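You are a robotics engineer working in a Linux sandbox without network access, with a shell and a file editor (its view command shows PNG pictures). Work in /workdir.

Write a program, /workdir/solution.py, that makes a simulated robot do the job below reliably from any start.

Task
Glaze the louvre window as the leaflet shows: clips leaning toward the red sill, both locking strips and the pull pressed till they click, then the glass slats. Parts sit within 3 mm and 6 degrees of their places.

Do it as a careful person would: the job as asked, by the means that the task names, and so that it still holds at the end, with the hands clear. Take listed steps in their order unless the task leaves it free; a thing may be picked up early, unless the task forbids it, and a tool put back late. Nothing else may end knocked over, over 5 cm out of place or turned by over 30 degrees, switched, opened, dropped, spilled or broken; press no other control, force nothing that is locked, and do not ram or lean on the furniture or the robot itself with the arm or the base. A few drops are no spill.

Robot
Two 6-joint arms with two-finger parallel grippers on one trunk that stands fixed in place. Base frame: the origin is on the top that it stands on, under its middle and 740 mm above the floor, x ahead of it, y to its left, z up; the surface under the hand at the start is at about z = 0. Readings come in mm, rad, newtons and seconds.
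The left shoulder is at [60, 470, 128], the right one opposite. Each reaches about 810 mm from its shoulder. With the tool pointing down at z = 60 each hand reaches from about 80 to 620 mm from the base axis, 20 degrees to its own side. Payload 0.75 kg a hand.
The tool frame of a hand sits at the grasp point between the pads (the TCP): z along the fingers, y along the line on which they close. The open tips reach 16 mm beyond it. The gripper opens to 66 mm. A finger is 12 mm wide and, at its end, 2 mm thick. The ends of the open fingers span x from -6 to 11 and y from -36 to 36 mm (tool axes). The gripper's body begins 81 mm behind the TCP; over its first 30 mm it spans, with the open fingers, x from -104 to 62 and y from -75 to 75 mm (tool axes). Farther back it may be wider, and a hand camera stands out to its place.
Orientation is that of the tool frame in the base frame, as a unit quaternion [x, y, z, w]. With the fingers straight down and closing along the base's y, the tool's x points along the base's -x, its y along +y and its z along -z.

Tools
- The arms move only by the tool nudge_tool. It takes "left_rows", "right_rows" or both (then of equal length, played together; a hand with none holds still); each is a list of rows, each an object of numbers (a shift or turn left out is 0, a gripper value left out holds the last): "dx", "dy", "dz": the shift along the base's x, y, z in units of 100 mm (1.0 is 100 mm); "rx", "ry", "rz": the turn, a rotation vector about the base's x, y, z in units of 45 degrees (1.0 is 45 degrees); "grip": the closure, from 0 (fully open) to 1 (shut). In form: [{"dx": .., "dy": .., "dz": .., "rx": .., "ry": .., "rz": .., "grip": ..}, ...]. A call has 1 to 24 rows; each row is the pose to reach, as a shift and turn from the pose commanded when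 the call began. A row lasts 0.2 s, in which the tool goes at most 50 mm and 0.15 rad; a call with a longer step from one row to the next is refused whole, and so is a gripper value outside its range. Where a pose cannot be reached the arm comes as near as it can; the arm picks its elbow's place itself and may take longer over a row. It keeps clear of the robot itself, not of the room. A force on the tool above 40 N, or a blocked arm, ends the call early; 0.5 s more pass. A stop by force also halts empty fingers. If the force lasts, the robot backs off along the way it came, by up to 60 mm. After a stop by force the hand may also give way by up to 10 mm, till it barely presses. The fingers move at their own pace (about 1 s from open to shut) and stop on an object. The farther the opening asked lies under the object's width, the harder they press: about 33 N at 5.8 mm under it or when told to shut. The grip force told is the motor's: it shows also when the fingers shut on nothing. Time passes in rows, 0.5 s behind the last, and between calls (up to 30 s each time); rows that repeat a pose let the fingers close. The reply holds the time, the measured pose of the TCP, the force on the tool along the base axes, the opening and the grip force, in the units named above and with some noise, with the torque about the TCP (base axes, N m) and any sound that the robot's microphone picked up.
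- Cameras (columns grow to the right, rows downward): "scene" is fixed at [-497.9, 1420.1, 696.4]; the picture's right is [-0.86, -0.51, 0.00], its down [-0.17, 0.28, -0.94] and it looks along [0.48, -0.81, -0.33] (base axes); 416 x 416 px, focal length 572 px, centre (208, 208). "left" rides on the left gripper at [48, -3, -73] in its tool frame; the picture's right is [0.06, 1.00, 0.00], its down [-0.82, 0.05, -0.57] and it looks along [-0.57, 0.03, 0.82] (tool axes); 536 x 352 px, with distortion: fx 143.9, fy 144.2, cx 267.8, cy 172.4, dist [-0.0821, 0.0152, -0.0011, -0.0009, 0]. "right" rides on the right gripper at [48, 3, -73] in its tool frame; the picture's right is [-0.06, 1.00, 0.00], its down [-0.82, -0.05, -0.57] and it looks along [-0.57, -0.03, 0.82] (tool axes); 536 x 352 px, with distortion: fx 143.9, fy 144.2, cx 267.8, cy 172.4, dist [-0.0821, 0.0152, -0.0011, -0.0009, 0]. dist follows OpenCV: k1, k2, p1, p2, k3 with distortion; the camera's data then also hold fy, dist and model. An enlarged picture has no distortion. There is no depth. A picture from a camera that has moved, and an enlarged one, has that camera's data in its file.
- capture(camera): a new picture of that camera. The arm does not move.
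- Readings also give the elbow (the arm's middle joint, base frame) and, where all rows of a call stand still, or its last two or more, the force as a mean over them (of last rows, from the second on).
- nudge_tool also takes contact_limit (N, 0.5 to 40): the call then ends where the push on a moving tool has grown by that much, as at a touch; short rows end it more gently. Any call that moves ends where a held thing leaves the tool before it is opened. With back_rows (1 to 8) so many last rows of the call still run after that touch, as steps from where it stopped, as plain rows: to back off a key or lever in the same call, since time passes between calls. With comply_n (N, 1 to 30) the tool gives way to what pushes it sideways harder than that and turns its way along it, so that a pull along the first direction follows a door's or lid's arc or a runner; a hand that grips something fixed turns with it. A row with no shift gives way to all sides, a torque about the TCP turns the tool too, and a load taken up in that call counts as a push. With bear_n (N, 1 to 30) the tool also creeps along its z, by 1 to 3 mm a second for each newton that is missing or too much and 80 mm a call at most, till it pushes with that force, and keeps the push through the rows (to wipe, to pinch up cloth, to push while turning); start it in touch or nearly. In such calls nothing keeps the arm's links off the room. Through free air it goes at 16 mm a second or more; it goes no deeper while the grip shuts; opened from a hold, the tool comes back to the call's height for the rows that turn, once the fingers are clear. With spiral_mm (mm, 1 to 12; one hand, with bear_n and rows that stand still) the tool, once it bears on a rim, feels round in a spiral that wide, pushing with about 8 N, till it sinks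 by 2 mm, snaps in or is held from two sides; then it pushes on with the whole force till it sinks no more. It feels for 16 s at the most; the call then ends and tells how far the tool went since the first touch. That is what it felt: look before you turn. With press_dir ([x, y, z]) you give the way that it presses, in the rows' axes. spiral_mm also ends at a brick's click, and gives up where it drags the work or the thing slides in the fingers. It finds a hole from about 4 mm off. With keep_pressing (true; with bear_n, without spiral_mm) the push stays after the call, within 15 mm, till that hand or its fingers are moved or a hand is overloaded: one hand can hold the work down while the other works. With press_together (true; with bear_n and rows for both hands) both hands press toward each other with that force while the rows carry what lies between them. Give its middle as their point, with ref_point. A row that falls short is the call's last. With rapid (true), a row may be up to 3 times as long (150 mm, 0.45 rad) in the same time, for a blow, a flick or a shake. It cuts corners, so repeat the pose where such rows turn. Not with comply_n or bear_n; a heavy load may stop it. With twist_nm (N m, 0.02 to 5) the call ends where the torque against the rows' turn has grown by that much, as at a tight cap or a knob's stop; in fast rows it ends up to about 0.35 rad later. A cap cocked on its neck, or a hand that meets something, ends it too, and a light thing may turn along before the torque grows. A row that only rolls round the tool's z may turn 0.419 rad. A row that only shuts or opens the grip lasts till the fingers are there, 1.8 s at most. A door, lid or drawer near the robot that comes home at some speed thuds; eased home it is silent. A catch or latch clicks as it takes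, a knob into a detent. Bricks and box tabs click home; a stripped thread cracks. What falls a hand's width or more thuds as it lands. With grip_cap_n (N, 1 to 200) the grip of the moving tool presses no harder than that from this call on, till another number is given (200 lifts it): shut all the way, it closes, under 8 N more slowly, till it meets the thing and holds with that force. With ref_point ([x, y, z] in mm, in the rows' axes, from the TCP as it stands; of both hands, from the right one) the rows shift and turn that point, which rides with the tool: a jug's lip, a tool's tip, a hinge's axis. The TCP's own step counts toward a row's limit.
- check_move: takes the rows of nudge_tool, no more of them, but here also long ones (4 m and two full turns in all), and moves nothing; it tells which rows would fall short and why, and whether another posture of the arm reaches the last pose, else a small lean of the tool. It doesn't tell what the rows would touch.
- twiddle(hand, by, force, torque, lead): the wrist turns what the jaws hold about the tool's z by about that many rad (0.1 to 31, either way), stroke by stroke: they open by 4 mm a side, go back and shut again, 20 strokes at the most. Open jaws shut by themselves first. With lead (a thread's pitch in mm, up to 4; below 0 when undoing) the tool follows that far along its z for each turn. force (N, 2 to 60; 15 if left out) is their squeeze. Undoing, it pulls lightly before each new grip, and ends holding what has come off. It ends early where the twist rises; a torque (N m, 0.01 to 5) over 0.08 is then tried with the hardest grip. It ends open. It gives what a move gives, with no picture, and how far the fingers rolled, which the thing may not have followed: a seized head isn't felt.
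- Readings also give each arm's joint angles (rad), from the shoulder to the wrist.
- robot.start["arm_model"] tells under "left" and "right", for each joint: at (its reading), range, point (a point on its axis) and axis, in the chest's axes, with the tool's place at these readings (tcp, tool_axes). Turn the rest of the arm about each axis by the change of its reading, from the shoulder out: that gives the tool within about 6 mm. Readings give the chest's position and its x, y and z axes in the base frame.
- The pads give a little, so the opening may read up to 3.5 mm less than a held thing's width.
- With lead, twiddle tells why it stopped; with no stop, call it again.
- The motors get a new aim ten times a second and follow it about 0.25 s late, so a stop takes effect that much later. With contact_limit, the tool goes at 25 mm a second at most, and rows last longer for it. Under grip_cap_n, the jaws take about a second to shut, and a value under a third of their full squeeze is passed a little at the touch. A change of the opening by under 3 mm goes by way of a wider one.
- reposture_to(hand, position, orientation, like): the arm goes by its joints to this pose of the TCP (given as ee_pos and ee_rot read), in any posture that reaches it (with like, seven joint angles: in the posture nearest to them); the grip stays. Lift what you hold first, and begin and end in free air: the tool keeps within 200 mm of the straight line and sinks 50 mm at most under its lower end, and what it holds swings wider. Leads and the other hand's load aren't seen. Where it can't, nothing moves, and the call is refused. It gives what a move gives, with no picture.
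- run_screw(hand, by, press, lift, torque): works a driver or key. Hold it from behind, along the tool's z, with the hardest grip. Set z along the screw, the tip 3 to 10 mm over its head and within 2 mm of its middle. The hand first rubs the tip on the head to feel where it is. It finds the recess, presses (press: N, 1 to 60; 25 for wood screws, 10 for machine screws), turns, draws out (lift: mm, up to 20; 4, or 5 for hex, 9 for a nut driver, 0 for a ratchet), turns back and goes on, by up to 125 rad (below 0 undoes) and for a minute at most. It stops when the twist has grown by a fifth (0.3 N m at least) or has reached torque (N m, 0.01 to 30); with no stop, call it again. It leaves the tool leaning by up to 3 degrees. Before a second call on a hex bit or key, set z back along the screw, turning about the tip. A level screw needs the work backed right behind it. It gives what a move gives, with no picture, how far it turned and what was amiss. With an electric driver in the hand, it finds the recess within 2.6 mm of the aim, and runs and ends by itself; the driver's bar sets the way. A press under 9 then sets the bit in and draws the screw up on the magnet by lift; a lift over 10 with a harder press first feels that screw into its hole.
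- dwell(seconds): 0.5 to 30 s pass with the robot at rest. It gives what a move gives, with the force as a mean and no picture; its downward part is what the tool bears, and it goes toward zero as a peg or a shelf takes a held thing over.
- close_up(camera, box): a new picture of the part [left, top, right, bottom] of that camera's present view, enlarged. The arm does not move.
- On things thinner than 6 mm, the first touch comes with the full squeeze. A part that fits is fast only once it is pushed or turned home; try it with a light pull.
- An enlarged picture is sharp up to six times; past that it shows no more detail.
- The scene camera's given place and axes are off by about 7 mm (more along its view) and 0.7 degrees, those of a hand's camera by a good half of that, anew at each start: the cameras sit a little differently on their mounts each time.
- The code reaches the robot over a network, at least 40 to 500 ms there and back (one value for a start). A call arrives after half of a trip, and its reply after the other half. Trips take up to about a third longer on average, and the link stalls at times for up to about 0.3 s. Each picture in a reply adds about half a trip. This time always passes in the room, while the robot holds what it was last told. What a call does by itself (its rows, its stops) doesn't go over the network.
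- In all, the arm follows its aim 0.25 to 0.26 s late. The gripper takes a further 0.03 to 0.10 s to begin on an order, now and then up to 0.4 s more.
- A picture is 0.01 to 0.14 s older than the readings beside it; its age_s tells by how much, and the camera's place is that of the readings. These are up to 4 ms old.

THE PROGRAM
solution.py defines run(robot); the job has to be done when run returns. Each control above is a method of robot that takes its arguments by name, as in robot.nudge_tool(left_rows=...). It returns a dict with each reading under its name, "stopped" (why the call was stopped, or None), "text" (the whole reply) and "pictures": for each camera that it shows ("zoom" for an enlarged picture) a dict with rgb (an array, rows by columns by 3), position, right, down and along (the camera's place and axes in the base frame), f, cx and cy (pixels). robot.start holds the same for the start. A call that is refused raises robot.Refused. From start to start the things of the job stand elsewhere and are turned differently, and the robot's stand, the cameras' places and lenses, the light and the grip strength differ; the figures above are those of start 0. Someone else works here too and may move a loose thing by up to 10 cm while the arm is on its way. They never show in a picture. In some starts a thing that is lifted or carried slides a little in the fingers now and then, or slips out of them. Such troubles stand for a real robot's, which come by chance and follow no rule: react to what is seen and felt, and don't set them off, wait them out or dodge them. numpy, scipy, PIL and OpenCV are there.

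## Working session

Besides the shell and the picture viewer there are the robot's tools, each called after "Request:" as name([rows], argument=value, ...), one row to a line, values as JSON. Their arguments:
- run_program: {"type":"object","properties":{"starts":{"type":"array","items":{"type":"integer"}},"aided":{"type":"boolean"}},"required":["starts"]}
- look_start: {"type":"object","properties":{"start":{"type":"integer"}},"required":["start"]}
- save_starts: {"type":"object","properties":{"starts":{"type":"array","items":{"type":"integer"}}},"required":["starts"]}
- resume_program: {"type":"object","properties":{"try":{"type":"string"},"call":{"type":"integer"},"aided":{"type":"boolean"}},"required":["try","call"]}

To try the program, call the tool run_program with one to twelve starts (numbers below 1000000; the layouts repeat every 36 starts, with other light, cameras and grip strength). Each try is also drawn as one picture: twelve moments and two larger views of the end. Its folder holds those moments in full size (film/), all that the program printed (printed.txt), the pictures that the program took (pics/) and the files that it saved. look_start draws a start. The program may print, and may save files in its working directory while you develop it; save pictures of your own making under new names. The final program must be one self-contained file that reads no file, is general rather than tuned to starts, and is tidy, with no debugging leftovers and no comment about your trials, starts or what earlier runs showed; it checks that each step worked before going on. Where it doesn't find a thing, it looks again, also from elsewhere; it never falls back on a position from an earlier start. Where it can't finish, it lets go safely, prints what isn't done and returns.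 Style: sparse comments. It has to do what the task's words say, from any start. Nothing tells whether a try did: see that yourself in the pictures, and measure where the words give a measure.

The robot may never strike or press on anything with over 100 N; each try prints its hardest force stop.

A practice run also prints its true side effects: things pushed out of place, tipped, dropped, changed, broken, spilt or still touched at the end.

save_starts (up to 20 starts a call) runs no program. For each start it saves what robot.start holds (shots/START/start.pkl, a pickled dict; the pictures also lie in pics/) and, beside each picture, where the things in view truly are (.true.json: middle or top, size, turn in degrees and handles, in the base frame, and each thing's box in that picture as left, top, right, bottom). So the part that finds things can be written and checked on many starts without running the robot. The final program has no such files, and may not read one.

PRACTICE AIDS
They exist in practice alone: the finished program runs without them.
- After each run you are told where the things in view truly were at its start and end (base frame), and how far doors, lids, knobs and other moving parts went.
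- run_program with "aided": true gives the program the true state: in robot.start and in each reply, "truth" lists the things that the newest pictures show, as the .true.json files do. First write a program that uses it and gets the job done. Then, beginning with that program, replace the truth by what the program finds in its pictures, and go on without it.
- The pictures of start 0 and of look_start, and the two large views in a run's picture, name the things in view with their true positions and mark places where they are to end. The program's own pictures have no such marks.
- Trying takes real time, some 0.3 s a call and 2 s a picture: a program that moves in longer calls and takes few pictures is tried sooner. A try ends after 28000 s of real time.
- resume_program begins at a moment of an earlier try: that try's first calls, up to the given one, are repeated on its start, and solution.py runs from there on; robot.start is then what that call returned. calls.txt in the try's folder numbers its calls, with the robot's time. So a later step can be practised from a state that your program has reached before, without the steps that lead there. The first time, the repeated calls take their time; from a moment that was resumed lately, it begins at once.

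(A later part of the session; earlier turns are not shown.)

```bash
cd /workdir; cat src/i_job.py src/x_dev.py src/x_full.py
```

```text
# ---------------------------------------------------------------- handling parts

ATTEMPTS = 9


def squared(grip, planned):
    """The grip after the pads have centred the part and turned its faces to theirs."""
    centre = apply(grip @ inv(planned), PAD)
    turn = twist(np.r_[0, 0, 0, np.cross(grip[:3, :3] @ planned[1, :3], (0, 1, 0))])
    return shift(centre[0], 0, centre[2]) @ turn @ shift(*-centre) @ grip


class Job(Scene):
    """Picks the parts up, passes them from hand to hand and sets them in."""

    frame_lost = False

    @property
    def holder(self):
        return next((arm for arm in self.arms if arm.held), None)

    def approach(self, arm, part, grip, opening):
        """Go to the standoff and measure the part from there; a long one also from beside it."""
        kind, shots, bodies = part.kind, [], self.bodies()
        standoff = part.T @ inv(grip) @ shift(z=-STANDOFF)
        peeks = arm.solve(standoff @ shift(y=np.array([-35, 35, -20, 20])))
        room = np.minimum(arm.room(peeks, bodies, opening), 10)
        if kind.long and room.max() > 4:
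            arm.go(peeks[room.argmax()], bodies, opening)
            shots.append(self.rig.snap(arm, part.corners(8)))
            arm.glide(standoff, step=10)
        else:
            arm.go(arm.solve(standoff), bodies, opening)
        shots.append(self.rig.snap(arm, part.corners(8)))
        for doubt in (kind.doubt(3, 1.5 if kind.long else 3), kind.doubt(6, 5)):
            T, quality, _ = fit(kind.solid, part.T, shots, doubt, loose=spread(.15, .05) if kind.long else None,
                                bodies=self.bodies(part), starts=100)
            if quality > GOOD_FIT:
                part.T = T
                return
        raise Trouble(f'the {kind.name} is not where it was')

    def grasp(self, arm, part, grip, width):
        """Move in from the standoff and shut the fingers on the part."""
        name, tool = part.kind.name, part.T @ inv(grip)
        arm.way_out, opening = tool @ shift(z=-STANDOFF), arm.width
        arm.glide(tool @ shift(z=-24), step=8)
        arm.settle(tool @ shift(z=-15), PAD, (opening - width) / 8, 3)
        arm.glide(tool, step=3, free=False)
        if norm(apply(arm.tool(), PAD) - apply(tool, PAD)) > 2.5:
            arm.glide(tool @ shift(z=1), free=False)
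        if norm(apply(arm.tool(), PAD) - apply(tool, PAD)) > 4:
            raise Trouble(f'the fingers met something at the {name}')
        held = squared(inv(arm.tool()) @ part.T, grip)
        arm.fingers(0)
        LOG('   width %.1f of %.1f' % (arm.width, width))
        if not max(width * .6 - 1, 2) < arm.width < width + 2.5:
            arm.fingers(opening)
            raise Trouble(f'the fingers did not close on the {name}')
        arm.held, arm.way_out, self.carried = (part.kind, held), None, part

    def check_grip(self, arm, shots):
        """Measure how the part sits in the hand."""
        (kind, grip), part, tool = arm.held, self.carried, arm.tool()
        loose = spread(.15, .05) if len(shots) > 1 else None
        for doubt in (spread((2, 1, 2), (1, 2.5, 1)), spread((5, 1.5, 5), (3, 9, 3))):
            T, quality, _ = fit(kind.solid, tool @ grip, shots, doubt, tool @ shift(*PAD), loose,
                                bodies=self.bodies(), starts=100)
            if quality > GOOD_FIT:
                arm.held, part.T = (kind, inv(tool) @ T), T
                return
        raise Trouble(f'the {kind.name} is not made out in the hand')

    def glance(self, arm):
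        """Check the grip with the hand's own camera, which sees a long part only edge on."""
        part = self.carried
        part.T = arm.tool() @ arm.held[1]
        if arm.width < 2:
            raise Trouble(f'the {part.kind.name} has slipped out')
        if not part.kind.long:
            self.check_grip(arm, [self.rig.snap(arm, part.corners(8))])

    def examine(self, arm):
        """Find the grip anew with both cameras."""
        part = self.carried
        part.T = arm.tool() @ arm.held[1]
        side, reach = arm.tool()[:3, 1], 110 + part.kind.solid.radius
        shots = [self.view(arm.other, part.points(), reach, lambda toward: -2 * abs(toward @ side), part, part.corners(30)),
                 self.rig.snap(arm, part.corners(30))]
        tool = arm.tool()
        swivels = tool @ shift(*PAD) @ ry([0, -12, 12, -25, 25, -45, 45]) @ shift(*-PAD) @ arm.held[1]
        quality, T = max((fit(part.kind.solid, guess, shots, spread((5, 1.5, 5), (2, 6, 2)), tool @ shift(*PAD),
                              spread(.7, .2), bodies=self.bodies(), starts=100)[1::-1] for guess in swivels),
                         key=lambda found: found[0])
        LOG('   examine %.2f' % quality, D6(part.T, T), 'pic', len(PICS)); [keep('examine %.2f' % quality, shot, [(part.kind.solid, T)]) for shot in shots]
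        if quality < GOOD_FIT:
            raise Trouble(f'the {part.kind.name} is not made out in the hand')
        arm.held, part.T = (part.kind, inv(tool) @ T), T

    def pick(self, plan):
        """Take up the handiest loose part of the plan's kind."""
        def loose():
            return [part for part in self.parts if part.kind is plan.kind and part.place is None]

        if not loose():
            for arm in self.arms:
                self.park(arm)
            self.list_parts(self.look_round(self.bodies(), 30))
        if not loose():
            raise Trouble(f'no {plan.kind.name} is in sight')
        part = min(loose(), key=lambda part: min(plan.first(self.arms, part.T, self.bodies(part))[0], 30) + 6 * part.tries)
        part.tries += 1
        self.locate(part)
        cost, *choice = plan.first(self.arms, part.T, self.bodies(part))
        LOG('   plan %.1f' % cost, *([choice[0].name, apply(inv(choice[1]), PAD).round(), inv(choice[1])[:3, 2], *choice[2:]] if choice else []))
        arm, grip, width, opening = choice or snatching(self.arms, part.kind, part.T, self.bodies(part))
        self.park(arm.other, arm.solve(part.T @ inv(grip)))
        self.approach(arm, part, grip, opening)
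        self.grasp(arm, part, grip, width)
        part.home = part.T
        up = part.T[:3, 2] * np.sign(part.T[2, 2]) * 70 if part.kind is SLAT else (0, 0, 50)
        arm.way_out = shift(*up) @ arm.tool()
        arm.back_off()
        if cost == np.inf and part.kind is not SLAT:
            self.lay_down(arm)
            part.tries = -1
            raise Trouble(f'the {part.kind.name} had to be moved into the open')
        self.glance(arm)

    def hand_over(self, giver, grip, width):
        taker, part = giver.other, self.carried
        give = meeting(giver, grip, width, self.bodies())
        self.park(taker, give)
        giver.go(give, self.bodies())
        self.glance(giver)
        self.approach(taker, part, grip, width + PICK_PLAY)
        self.grasp(taker, part, grip, width)
        self.release(giver, STANDOFF)
        self.park(giver)
        self.glance(taker)

    def release(self, arm, back):
        arm.held, arm.way_out = None, arm.tool() @ shift(z=-back)
        arm.fingers(arm.width + PLACE_PLAY + 1)
        arm.back_off()

    def bring(self, plan):
        """Pass the carried part between the hands till one can set it in; gives the turn in which it goes in."""
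        for done in range(4):
            arm, options = self.holder, []
            while len(options) < 3 and all(cost > len(options) * HANDOVER_COST + 1.5 for cost, _ in options):
                (cost,), (choice,) = plan.onward(arm, arm.held[1][None], np.array([arm.width + 1]), len(options))
                options.append((cost + 3 * done * len(options), choice))
            hops = np.argmin([cost for cost, _ in options])
            cost, choice = options[hops]
            LOG('   bring', arm.name, np.array([c for c, _ in options]))
            if cost == np.inf:
                break
            if not hops:
                return choice
            self.hand_over(arm, *choice)
        self.lay_down(self.holder)
        raise Trouble(f'the {plan.kind.name} was not held so that it could go in')

    def watch(self, arm, part, goal):
        """Put the free camera where it sees the part and its place from the side."""
        kind, holder = part.kind, arm.other
        part.T = holder.tool() @ holder.held[1]
        tips = apply(goal @ shift(z=kind.travel), kind.tips)
        points = np.r_[part.points()[::2], np.resize(tips, (20, 3)) + RNG.normal(size=(20, 3)) * (3, 3, 0) + (0, 0, 3)]
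        across = unit(tips[0] - tips[1]) if kind.long else unit((holder.tool() @ holder.mount)[:3, 3] - tips[0])
        for last in (False, False, True):
            try:
                arm.go(arm.viewpoint(points, 110 + kind.solid.radius, self.bodies(),
                                     lambda toward: 3 * abs(toward[:, 2] - .6) + 2.5 * abs(toward @ across),
                                     self.bodies()), self.bodies(), OPEN)
                return
            except Trouble:
                if last:
                    raise

    def insert(self, arm, k, turn):
        """Set the carried part into its place and press it home."""
        rig, part, (kind, place) = self.rig, self.carried, PLACES[k]
        low, high = kind.solid.low - 12, kind.solid.high + (12, 12, 21 + kind.travel)

        def above(up, change=np.eye(4)):
            return rig.frame @ place @ shift(z=up) @ change @ turn @ inv(arm.held[1])

        def heights():
            """How far each tip still is above its seat."""
            return apply(inv(rig.frame @ place) @ arm.tool() @ arm.held[1] @ inv(turn), kind.tips)[:, 2] - kind.tips[:, 2]

        def look(arms):
            part.T = arm.tool() @ arm.held[1]
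            self.check_grip(arm, self.sight(arms, box(*zip(low, high), rig.frame @ place), part))
            LOG('   tips', (apply(inv(rig.frame @ place) @ part.T @ inv(turn), kind.tips) - kind.tips).round(1).tolist())

        def push(depth):
            down = -(rig.frame @ place)[:3, 2] * (heights().mean() + depth)
            arm.glide(shift(*down) @ arm.tool(), step=2.5, free=False)
            LOG('   heights', heights())

        self.park(arm.other, arm.solve(above(kind.travel + 35)))
        arm.go(arm.solve(above(kind.travel + 35)), self.bodies())
        arm.way_out = above(kind.travel + 35)
        arm.glide(above(kind.travel + 10), step=6)
        self.watch(arm.other, part, rig.frame @ place)
        for attempt in range(5):
            look([arm.other, arm])
            if kind is SLAT:
                entered = self.enter_slat(arm, above, (-1) ** attempt)
            else:
                entered = self.enter_peg(arm, above, heights, kind, apply(arm.held[1] @ inv(turn), kind.tips))
            if entered and kind.long:
                part.T = arm.tool() @ arm.held[1]
                look([arm.other, arm])
                entered = heights().max() < (56 if kind is SLAT else kind.travel - 2.2)
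            if entered:
                clicks = rig.clicks
                for depth in (3, 8, 14, 20, 26) if kind in (STRIP, PULL) else (3, 8):
                    push(depth)
                    if rig.clicks > clicks if kind in (STRIP, PULL) else heights().mean() < (3 if kind is SLAT else 1.5):
                        arm.glide(arm.tool(), free=False)
                        return
                if heights().max() < 3:
                    arm.glide(arm.tool(), free=False)
                    return
            arm.glide(shift(*(rig.frame @ place)[:3, 2] * (kind.travel + 10 - heights().min())) @ arm.tool(), free=False)
        raise Trouble(f'the {kind.name} does not go in')

    @staticmethod
    def enter_peg(arm, above, heights, kind, tips):
        """Lower the tips into their holes; where they land on the rim, feel round for them."""
        arm.glide(above(kind.travel + 6), step=2)
        arm.settle(above(kind.travel + 2.5), tips, 1, 3)
        arm.glide(above(kind.travel - 5), step=1.5, free=False)
        LOG('   heights', heights())
        if heights().max() > kind.travel - (4 if kind.long else 2.5):
            steps = np.arange(1, 23)
            wiggle = shift(*(1.3 + steps / 8) * [np.cos(steps * .75), np.sin(steps * .75)]) @ rz(.6 * kind.long * np.sin(steps * .5))
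            arm.glide(*above(kind.travel - 5, wiggle), above(kind.travel - 5), step=9, free=False)
            LOG('   wiggled', heights())
        return heights().max() < kind.travel - 1.5

    @staticmethod
    def enter_slat(arm, above, end):
        """Dip one corner into its clip, slide it against the web, then lower the other."""
        def tilted(x, up, degrees):
            return above(up, shift(116 * end + x * end, 0, -45) @ ry(degrees * end) @ shift(-116 * end, 0, 45))

        arm.glide(tilted(-5, 78, 4))
        arm.settle(tilted(-5, 72, 4), PAD, 1.2, 2)
        arm.glide(tilted(-5, 53, 4), tilted(3, 52, 4), tilted(2.5, 51, 0), tilted(0, 46, 0), step=2, free=False)
        return True

    def inspect(self, arm, part, k):
        """Let go and see that the part sits in its place."""
        kind, place = PLACES[k]
        part.T, self.carried = arm.tool() @ arm.held[1], None
        self.release(arm, 35)
        shots = self.sight([arm.other, arm], part.corners(30), part)
        goal = self.rig.frame @ place @ kind.seat
        guess = min(goal @ kind.turns, key=lambda T: angle(T, part.T))
        T, quality, _ = fit(kind.solid, guess, shots, kind.doubt(2, 2), loose=spread(.15, .05), bodies=self.bodies(part))
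        off, turned = norm(apply(T, kind.solid.middle) - apply(guess, kind.solid.middle)), angle(T, guess)
        LOG('END', k, '%.2f off %.1f turned %.1f' % (quality, off, turned), D6(guess, T), 'pic', len(PICS)); [keep('end %.2f' % quality, shot, [(kind.solid, T)]) for shot in shots]
        if quality < .5 or off > 3 or turned > 6:
            raise Trouble(f'the {kind.name} does not sit in its place')
        part.place = k

    def lay_down(self, arm):
        """Put a slat back in its rack, and any other part on a free spot of the table."""
        (kind, grip), part, n = arm.held, self.carried, 3000
        upright = twist(RNG.normal(size=(n, 6)) * (0, 0, 0, .4, .4, 0)) @ DOWN @ grip
        lying = rz(RNG.uniform(0, 360, n)) @ np.where(RNG.random((n, 1, 1)) < .5, part.home, upright)
        lying[:, :3, 3] = 0
        lying[:, :3, 3] = RNG.uniform((150, -450, 0), (560, 450, 0), (n, 3)) - apply(lying, kind.centre) * (1, 1, 0)
        lying[:, 2, 3] = 2 - apply(lying, kind.solid.corners)[..., 2].min(1)
        gap = clearance(apply(lying, kind.balls[:, :3]) * (1, 1, 0), 35, self.bodies() + FIXTURES, -999)
        reach = norm(apply(lying, kind.centre) - shoulder(arm.side) * (1, 1, 0), axis=1)
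        cost = apply(lying, kind.centre)[:, 2] / 4 + abs(reach - 390) / 80 - gap / 10 + np.where(gap > -15, 0, np.inf)
        best = np.argsort(cost)[:400]
        lying, cost = lying[best], cost[best]
        if kind is SLAT:
            lying, cost = np.r_[shift(z=1) @ part.home @ kind.turns, lying], np.r_[np.full(len(kind.turns), -50), cost]
        tools = lying @ inv(grip)
        rows = np.stack([tools, shift(z=70) @ tools, tools @ shift(z=-35)], 1)
        cost += rate(arm, rows, np.full(len(rows), round(arm.width + PLACE_PLAY)), self.bodies(), -1)
        if cost.min() == np.inf:
            raise Trouble(f'there is no room to lay the {kind.name} down')
        tool, lifted, _ = rows[cost.argmin()]
        self.park(arm.other, arm.solve(lifted))
        arm.go(arm.solve(lifted), self.bodies())
        arm.glide(tool, free=False)
        part.T, self.carried = arm.tool() @ grip, None
        self.release(arm, 35)

    def recover(self):
        """Get the hands clear and learn what is held and where the frame is."""
        for arm in sorted(self.arms, key=lambda arm: arm.held is not None):
            if arm.held and arm.width < 2:
                self.carried.T, arm.held = arm.tool() @ arm.held[1], None
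            arm.back_off()
        if self.carried and not self.holder:
            dropped, self.carried = self.carried, None
            self.search(dropped)
        if self.frame_lost:
            arm = self.holder.other if self.holder else self.arms[0]
            self.park(arm.other)
            points = apply(self.rig.frame, lathe(((220, 40), (100, 40)), 8))
            shots = [self.view(arm, points, 380, lambda toward: 4 * abs(toward[:, 2] - .9) + toward @ side, None)
                     for side in apply(rz([0, 120, 240]), (1, 0, 0))]
            self.rig.find_frame(shots, self.fitted())
            self.frame_lost = False
        if self.holder:
            self.examine(self.holder)

    def fill(self, k):
        """Bring a part into the k-th place, trying again after any trouble."""
        kind, place = PLACES[k]
        for attempt in range(ATTEMPTS):
            try:
                if attempt:
                    self.recover()
                plan = Plan(kind, self.rig.frame @ place, self.bodies())
                if not self.carried:
                    self.pick(plan)
                    plan = Plan(kind, self.rig.frame @ place, self.bodies())
                turn = self.bring(plan)
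                self.insert(self.holder, k, turn)
                return self.inspect(self.holder, self.carried, k)
            except Trouble:
                if attempt == ATTEMPTS - 1:
                    raise

    def finish(self):
        """Lay down what is still held and move both hands away."""
        steps = [arm.back_off for arm in self.arms] + [lambda: self.holder and self.lay_down(self.holder)]
        for step in steps + [lambda arm=arm: self.park(arm) for arm in self.arms]:
            try:
                step()
            except Trouble as trouble:
                print(trouble)


def run(robot):
    job, done = Job(robot), 0
    try:
        job.take_stock()
        for done in range(len(PLACES)):
            job.fill(done)
        print('The window is glazed.')
    except Trouble as trouble:
        print(f'Stopped: {trouble}. Not fitted:', ', '.join(kind.name for kind, _ in PLACES[done:]))
    job.finish()

import pickle, io, json, os, time
KINDS={k.name:k for k in (WHITE,BLACK,STRIP,PULL,SLAT)}
SOLIDS={n:v for n,v in list(globals().items()) if isinstance(v,Solid)}
SOLIDS.update({k.name:k.solid for k in KINDS.values()})
class Spy:
    def __init__(s,robot,n=0):
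        s.robot,s.n,s.start,s.Refused,s.texts=robot,n,robot.start,robot.Refused,[]
    def __getattr__(s,tool):
        def f(**k):
            r=getattr(s.robot,tool)(**k); s.n+=1; s.last=r
            t=r.get('text','')
            extra=[l for l in t.split('\n') if l.strip() and not l.startswith(('left_','right_','time_s','chest','left joints allow','right joints allow'))]
            if tool!='close_up' and (r.get('stopped') or extra): LOG('   #%d %s | %s | %s'%(s.n,tool,r.get('stopped'),' '.join(extra)[:300]))
            return r
        return f
LOGF=[None]
def LOG(*a):
    if LOGF[0] is None: LOGF[0]=open('log.txt','a')
    print(*a,file=LOGF[0],flush=True)
Shot.__getstate__=lambda s: dict(s.__dict__,cache={})
class _P(pickle.Pickler):
    def persistent_id(s,o):
        if isinstance(o,Kind): return ('k',o.name)
        if isinstance(o,Spy): return ('r',0)
        if isinstance(o,type) and o.__name__ in ('Job','Scene','Rig','Arm','Shot','Part','Solid','Plan'): return ('c',o.__name__)
        if isinstance(o,Solid):
            for n,v in SOLIDS.items():
                if v is o: return ('s',n)
class _U(pickle.Unpickler):
    robot=None
    def persistent_load(s,p): return KINDS[p[1]] if p[0]=='k' else SOLIDS[p[1]] if p[0]=='s' else globals()[p[1]] if p[0]=='c' else s.robot
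    def find_class(s,m,n): return globals()[n] if n in ('Job','Scene','Rig','Arm','Shot','Part','Solid','Plan') else super().find_class(m,n)
def dump(o,f):
    with open(f,'wb') as h: _P(h,4).dump(o)
def undump(f,robot=None):
    u=_U(open(f,'rb')); u.robot=robot; return u.load()
np.set_printoptions(precision=2,suppress=True,linewidth=190)
def D6(A,B):
    d=untwist(inv(A)@B); return np.r_[d[:3],np.degrees(d[3:])]
def guesses(kind,c): return shift(*c)@pose(Rotation.random(2500,1).as_matrix())@shift(*-kind.centre)
MOVES=[]; PICS=[]
_learn=Arm.learn
def learn(s,q,way):
    MOVES.append((s.name,q,way,s.q,s.aim,s.held and s.held[0].mass)); _learn(s,q,way)
Arm.learn=learn
def mark(job,name):
    dump((job,job.rig.robot.n),name+'.pkl'); LOG('== mark',name,'call',job.rig.robot.n)
def resume(robot,f):
    spy=Spy(robot); job,spy.n=undump(f,spy); return job
def keep(tag,shot,bodies):
    s=copy(shot); s.rgb=cv2.imencode('.jpg',np.uint8(s.rgb),[1,95])[1]; s.cache={}
    PICS.append((tag,s,[(FRAME if nameof(b)=='?' else b,T.copy()) for b,T in bodies]))
def finish():
    dump(PICS,'pics.pkl'); dump(MOVES,'moves.pkl')
def pics(run):
    P=undump(f'/workdir/runs/{run}/pics.pkl')
    for _,s,_ in P:
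        if s.rgb.ndim<3: s.rgb=cv2.imdecode(s.rgb,1)
    return P
def nameof(solid): return next((n for n,v in SOLIDS.items() if v is solid),'?')
import sys as _sys
def spy_on():
    global fit
    _fit=fit
    def fit(solid,T,shots,prior,*a,**k):
        r=_fit(solid,T,shots,prior,*a,**k); who=_sys._getframe(1).f_code.co_name
        if who in ('approach','check_grip','sight'):
            if who!='sight' or len(PICS): 
                if who!='sight': LOG('   fit',who,nameof(solid),'q %.2f'%r[1],'d',apply(r[0],solid.middle)-apply(T,solid.middle),D6(T,r[0])[3:],'pic',len(PICS))
                if who!='sight' or r[1]<.62:
                    for s in shots: keep('%s %.2f'%(who,r[1]),s,[(solid,r[0])])
        return r
    _sight=Rig.sight
    def sight(s,shot,*a,**k):
        ok=_sight(s,shot,*a,**k)
        if len(PICS): LOG('   sight',shot.arm.name,ok,'%.2f'%s.last[0],s.last[1]*[1,1,1,57,57,57])
        return ok
    Rig.sight=sight
    _glide=Arm.glide
    def glide(s,*T,**k):
        _glide(s,*T,**k); r=s.rig.reading
        LOG('   #%d'%s.rig.robot.n,s.name[0],_sys._getframe(1).f_code.co_name,'w%.1f'%s.width,'z%.1f'%apply(s.tool(),PAD)[2],'miss',(apply(s.tool(),PAD)-apply(T[-1],PAD)).round(1),D6(T[-1],s.tool())[3:].round(1),'F',np.array(r[s.name+'_force']).round())
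    Arm.glide=glide
    def init(s,*a): Exception.__init__(s,*a); LOG('!! ',*a)
    Trouble.__init__=init
    def wrap(name):
        f=getattr(Job,name)
        def g(s,*a,**k):
            LOG('>',name,'#%d t%.0f cpu%.0f'%(s.rig.robot.n,s.rig.reading['time_s'],time.process_time()),*[x.name if isinstance(x,(Arm,Kind)) else (x.kind.name,x.T[:3,3].round().tolist()) if isinstance(x,Part) else x for x in a if isinstance(x,(Arm,Part,Kind,int))])
            return f(s,*a,**k)
        setattr(Job,name,g)
    for name in ('pick','hand_over','insert','fill','recover','search','locate','lay_down','finish'):
        if hasattr(Job,name): wrap(name)
_run=run
def checkpoints():
    _fill=Job.fill
    def fill(s,k):
        mark(s,'k%d'%k); return _fill(s,k)
    Job.fill=fill
def run(robot):
    spy_on(); checkpoints()
    try: _run(Spy(robot))
    finally:
        import resource
        LOG('cpu',time.process_time(),'mem',resource.getrusage(0).ru_maxrss//1000); finish()
```

```bash
cd /workdir; ls runs | tail -30; for s in 72 37 41 42 45 46 47 48 49 51; do echo "=== $s"; grep -E '^(!!|cpu)' runs/022_start$s/log.txt | uniq -c; done; cat dev/h.py dev/pv.py dev/ed.py
```

```text
012_start5
012_start6
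012_start8
013_start0
013_start15
013_start19
014_start0
015_start0
016_start0
017_start0
018_start0
019_start0
020_start0
021_start36
021_start38
021_start39
021_start40
021_start43
021_start44
022_start37
022_start41
022_start42
022_start45
022_start46
022_start47
022_start48
022_start49
022_start51
022_start72
023_start0
=== 72
      1 !!  no free path for the right arm
      1 !!  the white clip had to be moved into the open
      1 !!  the black clip had to be moved into the open
      1 !!  no free path for the right arm
      1 cpu 72.766374056 mem 230
=== 37
      9 !!  no hand gets at the white clip
      1 cpu 50.623402331 mem 282
=== 41
      1 !!  the white clip had to be moved into the open
      1 !!  the black clip had to be moved into the open
      1 !!  the pull had to be moved into the open
      1 !!  the slat is not where it was
      1 !!  the left arm does not reach
      1 !!  the slat does not sit in its place
      1 !!  the slat is not where it was
      1 !!  no slat is in sight
      1 !!  the slat is not where it was
      3 !!  no slat is in sight
      1 cpu 107.11197116 mem 234
=== 42
      1 !!  the strip had to be moved into the open
      1 !!  the pull had to be moved into the open
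      1 !!  the pull is not made out in the hand
      1 !!  the left arm stopped: stopped in row 1 (right hand): the held thing left the tool; the commanded pose is now the measured one
      1 !!  the pull is not made out in the hand
      6 !!  the fingers met something at the pull
      1 cpu 67.751376108 mem 236
=== 45
     11 !!  the black clip had to be moved into the open
      1 cpu 60.321370842 mem 232
=== 46
      5 !!  the white clip is not where it was
      7 !!  the strip had to be moved into the open
      2 !!  the strip is not where it was
      1 cpu 70.381947769 mem 235
=== 47
      2 !!  the white clip had to be moved into the open
      7 !!  the white clip does not go in
      1 cpu 56.129129615 mem 236
=== 48
      9 !!  the black clip had to be moved into the open
      1 cpu 61.891299377 mem 231
=== 49
      1 !!  the white clip had to be moved into the open
      1 !!  the black clip had to be moved into the open
      1 !!  the strip is not made out in the hand
      1 cpu 70.391958685 mem 235
=== 51
      9 !!  the strip had to be moved into the open
      1 cpu 68.037085065 mem 235
import sys,glob,pickle,time,json
src=''.join(open(f).read() for f in sorted(glob.glob('/workdir/src/[a-w]*_*.py'))+['/workdir/src/x_dev.py'])
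open('/tmp/core.py','w').write(src); sys.path.insert(0,'/tmp')
from core import *
import core
np.set_printoptions(precision=2,suppress=True,linewidth=190)
S12=[0,1,5,6,8,15,18,19,21,27,29,34]
def things(s):
    T={}
    for c in ['scene','left','right']:
        for t in json.load(open(f'/workdir/shots/{s}/pics/000_{c}.true.json'))['things']: T[(t['name'],tuple(t['centre']))]=t
    return list(T.values())
def load(s,run='012'):
    log,st,sp=pickle.load(open(f'/workdir/runs/{run}_start{s}/log.pkl','rb'))
    class Rb: start=dict(st,pictures=sp)
    rig=Rig(Rb); shots=[]
    for n,r,aim,p in log:
        rig.reading=r
        for a in rig.arms: a.update()
        shots.append(rig.shot(rig.arms[n=='right'],p))
    return rig,shots
def draw(shot,bodies,sc=1,col=(0,0,255),occ=()):
    im=cv2.resize(np.uint8(shot.rgb)[...,::-1],None,fx=sc,fy=sc,interpolation=cv2.INTER_CUBIC)
    for solid,T in bodies:
        if not hasattr(solid,'at'): solid=Solid(solid.pieces,4)
        _,uv,_=edge_samples(solid,T,shot,shot.camera,list(occ),False)
        for u in uv: cv2.circle(im,tuple(np.int32(((u+.5)*sc-.5)*8).tolist()),6,col,-1,cv2.LINE_AA,3)
    return im
def sheet(ims,cols,f='/workdir/v/a.png',sc=1):
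    H=max(i.shape[0] for i in ims);W=max(i.shape[1] for i in ims)
    M=np.zeros((H*((len(ims)+cols-1)//cols),W*cols,3),np.uint8)
    for k,i in enumerate(ims): M[k//cols*H:k//cols*H+i.shape[0],k%cols*W:k%cols*W+i.shape[1]]=i if i.ndim==3 else i[...,None]
    cv2.imwrite(f,cv2.resize(M,None,fx=sc,fy=sc,interpolation=cv2.INTER_AREA))
def yaw(T): return np.degrees(np.arctan2(T[1,0],T[0,0]))
class Fake(Shot):
    def __init__(s,v):
        rgb,f,centre,camera,name,q,mount,table=v
        class A: pass
        s.arm=A(); s.arm.mount=mount; s.arm.table=table; s.arm.name=name
        s.rgb,s.f,s.centre,s.camera,s.q,s.width=rgb,f,centre,camera,q,66
        s.size=np.array(rgb.shape[1::-1]); s.cache={}
    def other_hand(s): return hand_solid(66),shift(z=-3000)
def meas(s):
    out,frame=pickle.load(open(f'/workdir/runs/013_start{s}/log.pkl','rb'))
    return {k:[Fake(v) for v in vs] for k,vs in out.items()},frame
import os
for f in glob.glob('/workdir/v/[ab].png'): os.remove(f)
from h import *
# usage: pv.py run_dir cols scale [tags or indices]
d=sys.argv[1]; P=pics(d); sel=sys.argv[4:]
ims=[]
for i,(tag,s,b) in enumerate(P):
    if sel and not (str(i) in sel or tag.split()[0] in sel): continue
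    im=draw(s,b,float(sys.argv[3])); cv2.putText(im,f'{i} {tag}',(4,14),0,.45,(0,255,255)); ims.append(im)
print(len(P),len(ims))
sheet(ims,int(sys.argv[2]))
def sub(f,a,b,n=1):
    p='/workdir/src/'+f; s=open(p).read(); assert s.count(a)>=1,(f,a); assert n!=1 or s.count(a)==1,('many',f,a); open(p,'w').write(s.replace(a,b))
def between(f,a,b,new):
    p='/workdir/src/'+f; s=open(p).read(); i=s.index(a); j=s.index(b,i) if b else len(s); open(p,'w').write(s[:i]+new+s[j:])
```

```bash
cd /workdir; awk '/> fill.* 8$/,0' runs/022_start42/log.txt | cut -c1-220 | head -120; ls runs/022_start42
```

```text
> fill #343 t748 cpu53 8
> pick #343 t748 cpu53
> locate #343 t748 cpu54 ('pull', [469.0, -309.0, 7.0])
   seek pull 0.93 [ 464.  -309.    18.1] tilt 0 low 0.6 pic 85
   plan inf
   snatch -2.4 right [ 0. -0. 18.] [ 0.7  -0.06 -0.71] 26.0 38.0
   fit approach pull q 0.88 d [ 0.28 -0.08  0.87] [-0.04  0.55 -0.  ] pic 87
   #351 r grasp w38.0 z44.4 miss [-0.4  0.4 -0. ] [-0.1  0.3  0.1] F [-6. -3.  3.]
   #352 r settle w38.0 z37.8 miss [-0.8 -0.8 -0.2] [-0.1  0.4  0.1] F [-7. -4.  4.]
   #353 r grasp w38.0 z27.0 miss [-0.7  0.5 -0.5] [0.1 0.2 0.1] F [-7. -3.  4.]
   width 24.6 of 26.0
   #355 r back_off w24.6 z76.8 miss [ 0.2  1.  -0.8] [-0.3 -0.  -0.2] F [-0. -1. -7.]
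> lay_down #355 t779 cpu55 right
   #357 r lay_down w24.6 z17.7 miss [1.6 0.  1.4] [-0.  -0.   0.1] F [ 2. -1.  3.]
   #359 r back_off w33.6 z47.5 miss [-0.5 -0.  -0.6] [0.  0.1 0.2] F [-13.  -5.   0.]
!!  the pull had to be moved into the open
> recover #359 t792 cpu55
> pick #359 t792 cpu55
> locate #359 t792 cpu55 ('pull', [425.0, -438.0, 12.0])
   seek pull 0.87 [ 430.2 -435.6   11.4] tilt 73 low 0.3 pic 88
   plan 4.2 right [ 0.  0. 18.] [-0.22 -0.84  0.5 ] 26.0 39.0
   fit approach pull q 0.92 d [-0.27 -0.1   0.59] [-0.15  0.   -0.  ] pic 90
   #367 r grasp w38.6 z30.0 miss [-1.  -0.7 -0.9] [ 0.1 -0.2 -0.1] F [-7. -0.  4.]
   #368 r settle w38.6 z24.7 miss [ 0.9 -0.5 -0.1] [-0.3  0.1 -0. ] F [-5. -0.  3.]
   #369 r grasp w38.6 z13.9 miss [-0.8  0.  -0.8] [-0.1 -0.1  0.1] F [-6. -1.  4.]
   width 24.4 of 26.0
   #371 r back_off w8.0 z63.9 miss [-1.  -0.4 -0.3] [-0.2  0.1  0.2] F [-0. -1. -7.]
   fit check_grip pull q 0.36 d [0.13 0.42 1.3 ] [-0.29  0.03  0.01] pic 91
   fit check_grip pull q 0.25 d [8.12 4.35 6.07] [ 1.6  -1.49 -0.21] pic 92
!!  the pull is not made out in the hand
> recover #372 t817 cpu57
   #373 nudge_tool | stopped in row 1 (right hand): the held thing left the tool; the commanded pose is now the measured one | stopped in row 1 (right hand): the held thing left the tool; the commanded pose is now the me
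!!  the left arm stopped: stopped in row 1 (right hand): the held thing left the tool; the commanded pose is now the measured one
   examine 0.26 [ 2.66 11.57  3.98 28.1  -6.52  0.31] pic 93
!!  the pull is not made out in the hand
> recover #377 t825 cpu58
> search #377 t825 cpu58 ('pull', [423.0, -439.0, 60.0])
   find pull 0.79 0.86 [ 494. -392.    9.]
> pick #382 t839 cpu59
> locate #382 t839 cpu59 ('pull', [501.0, -387.0, 7.0])
   seek pull 0.90 [ 492.9 -391.5   11.7] tilt 74 low 0.6 pic 95
   plan 4.3 right [ 0.  0. 18.] [-0.68 -0.68  0.26] 26.0 39.0
   fit approach pull q 0.84 d [ 0.6  -0.24  0.  ] [ 0.46 -0.49  0.  ] pic 97
   #389 r grasp w39.0 z28.7 miss [-3.2 -1.5 -5.6] [ 0.1 -0.7  0.4] F [10.  4. -4.]
   #390 r settle w39.0 z20.1 miss [-1.2  0.1 -6.4] [ 0.2 -0.8  0.2] F [3. 1. 3.]
   #391 r settle w39.0 z17.9 miss [-1.8 -0.1 -8.7] [ 0.1 -0.7  0.1] F [-3. -2.  2.]
   #392 r settle w39.0 z16.9 miss [-3.4 -0.7 -9.7] [ 0.  -0.3  0. ] F [-10.  -4.   1.]
   #393 r grasp w39.0 z9.7 miss [-2.4  2.9 -4. ] [ 0.3 -1.1 -0.4] F [15.  6. -0.]
   #394 r grasp w39.2 z9.7 miss [-2.   3.1 -3.1] [ 0.4 -1.2 -0.4] F [-6. -1.  8.]
!!  the fingers met something at the pull
> recover #394 t863 cpu60
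   #395 r back_off w39.0 z42.7 miss [-4.4 -1.1 -9.6] [-0.1 -0.3 -0.2] F [-16.  -5.  -0.]
> pick #395 t866 cpu60
> locate #395 t866 cpu60 ('pull', [500.0, -387.0, 9.0])
   seek pull 0.89 [ 493.1 -391.6   11.3] tilt 74 low 0.2 pic 98
   plan 4.3 right [ 0.  0. 18.] [0.   0.97 0.26] 26.0 39.0
   fit approach pull q 0.88 d [ 0.05 -0.22  0.13] [-0.17 -0.15 -0.  ] pic 100
   #402 r grasp w39.0 z25.1 miss [-4.4 -0.7 -9.3] [-0.  -0.1  0.1] F [17.  5. -2.]
   #403 r settle w39.0 z20.6 miss [-1.  -0.1 -6.1] [-0.  -0.5  0.2] F [2. 2. 2.]
   #404 r settle w39.0 z16.7 miss [ -2.7  -1.  -10. ] [-0.1 -0.3  0. ] F [-7. -2.  2.]
   #405 r settle w39.0 z15.2 miss [ -3.8  -1.2 -11.5] [-0.1 -0.2 -0.1] F [-1. -2.  0.]
   #406 r grasp w39.0 z10.5 miss [-1.9  3.3 -3.5] [ 0.4 -1.3 -0.7] F [15.  8.  1.]
   #407 r grasp w39.2 z10.7 miss [-1.8  3.4 -2.4] [ 0.4 -1.1  0. ] F [-8.  0. 10.]
!!  the fingers met something at the pull
> recover #407 t887 cpu61
   #408 r back_off w39.0 z41.5 miss [ -4.3  -0.8 -10.7] [-0.   0.2 -0.4] F [-16.  -6.  -1.]
> pick #408 t889 cpu61
> locate #408 t889 cpu62 ('pull', [500.0, -387.0, 9.0])
   seek pull 0.89 [ 494.  -392.7   11.3] tilt 74 low 0.1 pic 101
   plan 4.2 right [ 0.  0. 18.] [ 0.93 -0.25  0.26] 26.0 39.0
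   fit approach pull q 0.81 d [ 0.08 -0.12  0.05] [-0.19  0.03  0.  ] pic 103
   #415 r grasp w39.0 z23.3 miss [ -4.7  -1.8 -11. ] [ 0.  -0.2 -0.3] F [16.  6. -2.]
   #416 r settle w39.0 z16.6 miss [ -3.5  -1.  -10.1] [ 0.1 -0.2 -0.2] F [4. 2. 2.]
   #417 r settle w39.0 z14.6 miss [ -5.9  -1.8 -12.1] [-0.1  0.2 -0.5] F [-12.  -4.  -1.]
   #418 r settle w39.0 z15.5 miss [ -5.   -1.7 -11.2] [ 0.   0.2 -0.6] F [-15.  -5.   0.]
   #419 r grasp w38.8 z10.0 miss [-2.8  2.8 -3.9] [ 0.4 -0.9  0.4] F [14.  7.  2.]
   #420 r grasp w39.0 z9.8 miss [-1.9  3.1 -3.2] [ 0.4 -0.8 -0.3] F [-8.  0. 10.]
!!  the fingers met something at the pull
> recover #420 t910 cpu63
   #421 r back_off w39.0 z40.1 miss [ -5.   -0.8 -12.1] [ 0.1  0.1 -0.5] F [-15.  -6.  -0.]
> pick #421 t913 cpu63
> locate #421 t913 cpu63 ('pull', [500.0, -388.0, 9.0])
   seek pull 0.91 [ 494.2 -392.9   11.3] tilt 74 low 0.1 pic 104
   plan 4.3 right [ 0.  0. 18.] [0.   0.97 0.26] 26.0 39.0
   fit approach pull q 0.80 d [-0.04  0.02  0.23] [-0.01 -0.15  0.  ] pic 106
   #428 r grasp w39.0 z21.3 miss [ -5.   -1.5 -13.3] [-0.1  0.4  0.4] F [18.  5. -2.]
   #429 r settle w39.0 z16.5 miss [ -2.8  -0.4 -10.4] [ 0.3 -0.3  0.1] F [11.  4. -4.]
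   #430 r settle w39.0 z13.9 miss [ -6.   -1.6 -12.9] [-0.3  0.2 -0.4] F [-14.  -4.   1.]
   #431 r settle w39.0 z14.1 miss [ -5.8  -1.5 -12.8] [-0.4  0.4 -0.5] F [-15.  -4.   1.]
   #432 r grasp w39.0 z8.6 miss [-1.9  2.2 -5.4] [ 0.4 -1.   0.4] F [16.  6.  2.]
   #433 r grasp w39.2 z8.7 miss [-1.4  2.5 -4.5] [ 0.5 -1.2 -0.2] F [0. 2. 8.]
!!  the fingers met something at the pull
> recover #433 t934 cpu65
   #434 r back_off w39.0 z40.0 miss [ -4.8  -2.5 -12.5] [-0.1  0.2 -0.4] F [-17.  -6.  -1.]
> pick #434 t936 cpu65
> locate #434 t936 cpu65 ('pull', [501.0, -388.0, 9.0])
   seek pull 0.90 [ 494.2 -393.2   11.2] tilt 74 low 0.0 pic 107
   plan 4.3 right [ 0.  0. 18.] [0.25 0.93 0.26] 26.0 39.0
   fit approach pull q 0.88 d [-0.69  0.45  0.03] [ 0.24 -0.07 -0.  ] pic 109
   #442 r grasp w39.0 z20.8 miss [ -5.2  -1.  -13.5] [ 0.5 -1.7 -0.2] F [17.  5. -3.]
   #443 r settle w39.0 z14.2 miss [ -4.9  -1.  -12.4] [ 0.5 -1.4 -0.4] F [16.  6. -4.]
   #444 r settle w39.0 z16.5 miss [ -4.6  -1.7 -10.1] [ 0.3 -1.2 -0.2] F [11.  4. -4.]
   #445 r settle w39.0 z17.5 miss [-5.  -1.2 -9.1] [ 0.4 -1.3 -0.3] F [ 1. -1. -4.]
   #446 r grasp w38.8 z8.7 miss [-2.2  1.7 -5.1] [-0.1 -0.3  0.3] F [16.  6. -1.]
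   #447 r grasp w39.0 z9.2 miss [-2.4  0.8 -3.8] [ 0.1 -0.6 -0. ] F [ 3.  2. -3.]
!!  the fingers met something at the pull
> recover #447 t961 cpu66
   #448 r back_off w39.0 z41.8 miss [ -3.7  -1.5 -10.3] [ 0.3 -1.6 -0.4] F [-17.  -5.  -1.]
> pick #448 t964 cpu66
> locate #448 t964 cpu66 ('pull', [500.0, -388.0, 9.0])
   seek pull 0.90 [ 493.8 -392.9   11. ] tilt 74 low -0.2 pic 110
   plan 4.2 right [ 0.  0. 18.] [0.   0.97 0.26] 26.0 39.0
   fit approach pull q 0.86 d [ 0.48 -0.17 -0.02] [ 0.11 -0.16  0.  ] pic 112
   #455 r grasp w39.0 z28.2 miss [-3.3 -0.3 -6.2] [ 0.  -0.5  0.5] F [17.  7. -3.]
   #456 r settle w39.0 z19.7 miss [-0.8 -0.3 -7. ] [ 0.2 -0.7  0.1] F [-0.  1.  2.]
   #457 r settle w39.0 z18.2 miss [-1.7 -0.7 -8.6] [ 0.2 -0.4 -0.3] F [-8. -2.  2.]
   #458 r settle w39.0 z16.5 miss [ -3.   -1.3 -10.3] [ 0.1 -0.2 -0.3] F [-8. -2.  1.]
   #459 r grasp w39.0 z10.2 miss [-0.9  3.  -3.8] [ 0.3 -1.1  0.1] F [15.  7. -1.]
   #460 r grasp w39.2 z10.2 miss [-0.4  3.2 -2.9] [ 0.4 -1.1 -0.3] F [-9. -1.  9.]
!!  the fingers met something at the pull
calls.txt
film
film.png
k0.pkl
k1.pkl
k2.pkl
k3.pkl
k4.pkl
k5.pkl
k6.pkl
k7.pkl
k8.pkl
log.txt
moves.pkl
pics
pics.pkl
printed.txt
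solution.py
```

```bash
cd /workdir; grep -vE '^   (#|sight|heights|tips|width)' runs/022_start46/log.txt | cut -c1-170 | head -150
```

```text
   find slat 0.89 0.81 [321. 315.  54.]
   find slat 0.87 0.88 [381. 315.  52.]
   find slat 0.86 0.92 [262. 316.  55.]
   find strip 0.56 0.95 [ 360. -207.   14.]
   find strip 0.53 0.83 [ 357. -261.   16.]
   find pull 0.74 0.77 [  72. -227.   30.]
   find white clip 0.60 0.83 [ 610. -355.   12.]
   find white clip 0.58 0.90 [ 335. -384.   16.]
   find white clip 0.56 0.76 [ 230. -512.   12.]
   find black clip 0.53 0.82 [ 483. -388.    8.]
   find black clip 0.52 0.78 [ 409. -509.    8.]
   find black clip 0.51 0.89 [  70. -119.   15.]
   holder SLAT_RACK 0.30 [326. 317.]
   holder PULL_RACK 0.54 [ 484. -300.]
   holder STRIP_RACK 0.07 [ 475. -477.]
== mark k0 call 28
> fill #28 t45 cpu30 0
> pick #28 t45 cpu30
> locate #28 t45 cpu30 ('white clip', [371.0, -377.0, 19.0])
   seek white clip 0.95 [ 335.9 -385.1   15.9] tilt 66 low 4.9 pic 0
   plan 5.8 right [  8. -19.  33.] [-0.   -0.64 -0.77] 15 23
   fit approach white clip q 0.86 d [-1.08  0.19  3.27] [-1.29  0.01  0.68] pic 2
   fit check_grip white clip q 0.86 d [ 1.35  0.24 -1.79] [ 1.    0.36 -0.45] pic 3
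   bring right [2.4]
> insert #41 t95 cpu31 right 0
   fit check_grip white clip q 0.64 d [ 0.65  3.55 -4.02] [-0.56  0.06  0.13] pic 4
END 0 0.71 off 2.4 turned 1.7 [ 0.19  0.95  1.3  -1.08  1.3   0.21] pic 6
== mark k1 call 56
> fill #56 t118 cpu32 1
> pick #56 t118 cpu32
> locate #56 t118 cpu32 ('white clip', [258.0, -489.0, 16.0])
   seek white clip 0.96 [ 230.8 -515.3   14.2] tilt 66 low 3.3 pic 8
   plan 5.8 right [  8. -19.  33.] [-0. -1.  0.] 15 28
   fit approach white clip q 0.89 d [0.68 1.61 2.88] [-0.03 -0.01  0.55] pic 10
   fit check_grip white clip q 0.81 d [ 0.01  0.24 -0.63] [-0.04  0.06 -0.07] pic 11
   bring right [ inf 5.57]
> hand_over #69 t144 cpu34 right
   fit check_grip white clip q 0.81 d [ 0.07  0.97 -0.29] [0.04 0.09 0.45] pic 12
   fit approach white clip q 0.71 d [-0.29  3.66 -0.34] [-0.45 -0.38  0.11] pic 13
   fit check_grip white clip q 0.86 d [ 0.04 -0.13 -0.31] [-0.12 -0.09 -0.39] pic 14
   bring left [0.76]
> insert #84 t175 cpu34 left 1
   fit check_grip white clip q 0.75 d [-0.78 -2.45 -4.06] [0.04 1.19 0.64] pic 15
END 1 0.79 off 1.2 turned 1.5 [-0.38  1.   -0.34 -0.23  1.44 -0.01] pic 17
== mark k2 call 100
> fill #100 t197 cpu35 2
> pick #100 t197 cpu35
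> locate #100 t197 cpu35 ('white clip', [577.0, -370.0, 14.0])
   seek white clip 0.90 [ 608.9 -355.3   13.2] tilt 66 low 2.2 pic 19
   plan 8.1 right [  8. -19.  33.] [-0. -1.  0.] 15 28
   fit approach white clip q 0.88 d [1.67 0.12 3.54] [-0.97 -0.73  1.11] pic 21
   fit check_grip white clip q 0.82 d [-0.44 -0.22 -0.91] [-0.61 -0.05 -0.06] pic 22
   bring right [ inf 6.92]
> hand_over #117 t238 cpu36 right
   fit check_grip white clip q 0.88 d [-0.27 -0.57 -1.64] [-0.49 -0.12 -0.14] pic 23
   fit approach white clip q 0.61 d [-0.46  4.   -2.12] [ 1.42  0.07 -0.23] pic 24
   fit approach white clip q 0.61 d [-0.57  4.12 -2.03] [ 1.44  0.06 -0.21] pic 25
!!  the white clip is not where it was
> recover #122 t251 cpu37
   examine 0.71 [-0.98 -0.13  0.69  2.18  1.32 -2.09] pic 26
   bring right [inf 6.9]
> hand_over #126 t259 cpu38 right
   fit check_grip white clip q 0.92 d [ 0.27 -0.66  1.04] [-1.43  0.06 -0.19] pic 28
   fit approach white clip q 0.57 d [-1.22  2.51  0.61] [ 0.5  -1.71  1.76] pic 29
   fit approach white clip q 0.57 d [-1.26  2.6   0.69] [ 0.53 -1.73  1.78] pic 30
!!  the white clip is not where it was
> recover #132 t276 cpu38
   examine 0.81 [-0.23  0.16  0.37  0.96 -1.09  1.96] pic 31
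   bring right [ inf 6.91]
> hand_over #136 t283 cpu39 right
   fit check_grip white clip q 0.88 d [ 0.03 -0.97  0.61] [-0.61 -0.16 -0.1 ] pic 33
   fit approach white clip q 0.60 d [-0.36  2.96 -1.18] [ 0.35 -0.63 -0.14] pic 34
   fit approach white clip q 0.58 d [-0.4   3.04 -1.1 ] [ 0.35 -0.63 -0.15] pic 35
!!  the white clip is not where it was
> recover #142 t299 cpu40
   examine 0.69 [-1.09 -0.55  0.09  0.77  0.58 -1.05] pic 36
   bring right [ inf 6.91]
> hand_over #146 t308 cpu41 right
   fit check_grip white clip q 0.90 d [-0.1  -0.79  0.96] [-2.06 -0.23  0.1 ] pic 38
   fit approach white clip q 0.57 d [-0.58  3.21  2.42] [ 1.71 -1.06  0.65] pic 39
   fit approach white clip q 0.57 d [-0.55  2.73  2.62] [ 2.46 -0.34 -0.77] pic 40
!!  the white clip is not where it was
> recover #151 t321 cpu41
   examine 0.67 [-0.29 -0.05  0.55  1.45 -0.04 -0.11] pic 41
   bring right [ inf 6.91]
> hand_over #155 t328 cpu42 right
   fit check_grip white clip q 0.85 d [ 0.04 -1.09  0.53] [-0.06 -0.08  0.12] pic 43
   fit approach white clip q 0.61 d [0.77 3.97 0.32] [ 0.39 -0.84  1.16] pic 44
   fit approach white clip q 0.61 d [0.82 4.04 0.37] [ 0.39 -0.83  1.14] pic 45
!!  the white clip is not where it was
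> recover #162 t345 cpu43
   examine 0.66 [ 0.12 -0.79 -0.22  1.06 -1.92  2.89] pic 46
   bring right [ inf 6.92]
> hand_over #165 t350 cpu44 right
   fit check_grip white clip q 0.86 d [-0.47 -0.3   0.58] [-1.68  0.08 -0.26] pic 48
   fit approach white clip q 0.64 d [ 0.94  1.29 -0.87] [ 1.3   0.5  -2.02] pic 49
   fit check_grip white clip q 0.71 d [-0.04  2.45  0.6 ] [-0.3   0.54 -0.07] pic 50
   bring left [2.1]
> insert #178 t378 cpu44 left 2
   fit check_grip white clip q 0.79 d [ 0.32 -1.61 -1.24] [ 0.47  0.54 -0.03] pic 51
END 2 0.79 off 0.6 turned 1.0 [-0.68  0.18  0.42 -0.29  0.96 -0.13] pic 53
== mark k3 call 195
> fill #195 t402 cpu45 3
> pick #195 t402 cpu45
> locate #195 t402 cpu45 ('black clip', [380.0, -530.0, 10.0])
   seek black clip 0.85 [ 407.6 -509.3   10.3] tilt 66 low -0.6 pic 55
   plan 1.1 right [ -8. -19.  33.] [-0.   -0.34 -0.94] 15 28
   fit approach black clip q 0.89 d [ 0.81  0.16 -0.27] [-0.08  0.46 -0.59] pic 57
   fit check_grip black clip q 0.93 d [-0.32 -0.1  -1.02] [0.19 0.03 0.45] pic 58
   bring right [0.75]
> insert #210 t433 cpu46 right 3
   fit check_grip black clip q 0.77 d [-0.3   1.15 -2.11] [-0.46  0.17 -0.53] pic 59
END 3 0.76 off 0.4 turned 0.9 [-0.1  -0.17 -0.13 -0.85 -0.05 -0.27] pic 61
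== mark k4 call 226
> fill #226 t457 cpu47 4
> pick #226 t457 cpu47
> locate #226 t457 cpu47 ('black clip', [105.0, -127.0, 18.0])
   seek black clip 0.88 [  68.4 -118.3   11.5] tilt 66 low 0.4 pic 63
   plan 5.3 right [ -8. -19.  33.] [-0. -1.  0.] 15 28
   fit approach black clip q 0.96 d [-0.26 -0.09  0.89] [ 1.24 -0.06  0.78] pic 65
   fit check_grip black clip q 0.96 d [-0.01 -0.14 -0.91] [-0.87 -0.23 -0.19] pic 66
   bring right [ inf 5.45]
> hand_over #241 t491 cpu49 right
   fit check_grip black clip q 0.91 d [-0.12  0.1   0.01] [-0.19 -0.16  0.21] pic 67
   fit approach black clip q 0.79 d [ 1.4   0.7  -3.62] [-0.67 -0.08  0.61] pic 68
   fit check_grip black clip q 0.83 d [-0.93  0.18 -1.42] [ 0.58 -0.34  0.17] pic 69
   bring left [0.36]
> insert #255 t517 cpu50 left 4
   fit check_grip black clip q 0.93 d [ 0.21 -0.22  1.06] [-0.53  0.16 -0.09] pic 70
END 4 0.81 off 1.2 turned 2.1 [ 0.77 -0.39 -0.25  1.1  -1.75 -0.21] pic 72
== mark k5 call 270
> fill #270 t538 cpu50 5
> pick #270 t538 cpu50
> locate #270 t538 cpu50 ('black clip', [511.0, -366.0, 12.0])
   seek black clip 0.93 [ 481.6 -386.9   10.3] tilt 66 low -0.7 pic 74
   plan 1.7 right [ -8. -19.  33.] [-0.   -0.5  -0.87] 15 28
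   fit approach black clip q 0.95 d [ 0.42 -0.46 -0.86] [-0.74  0.27 -0.75] pic 76
   fit check_grip black clip q 0.93 d [ 0.09 -0.06 -0.95] [ 1.21 -0.6   0.44] pic 77
   bring right [1.28]
> insert #284 t567 cpu52 right 5
   fit check_grip black clip q 0.80 d [-0.35 -0.01 -0.46] [-0.79  0.55 -0.03] pic 78
END 5 0.84 off 0.2 turned 1.0 [ 0.76 -0.02 -0.11 -0.26 -0.84 -0.38] pic 80
== mark k6 call 301
> fill #301 t595 cpu53 6
> pick #301 t595 cpu53
> locate #301 t595 cpu53 ('strip', [360.0, -207.0, 12.0])
   seek strip 0.97 [ 358.7 -208.9   13.9] tilt 1 low 3.6 pic 82
   plan inf
   snatch -2.3 right [ -0. -36.   8.] [ 0.    0.02 -1.  ] 21.0 33.0
   fit approach strip q 0.87 d [-3.94  0.11  8.07] [-0.65  2.63 -0.15] pic 84
```

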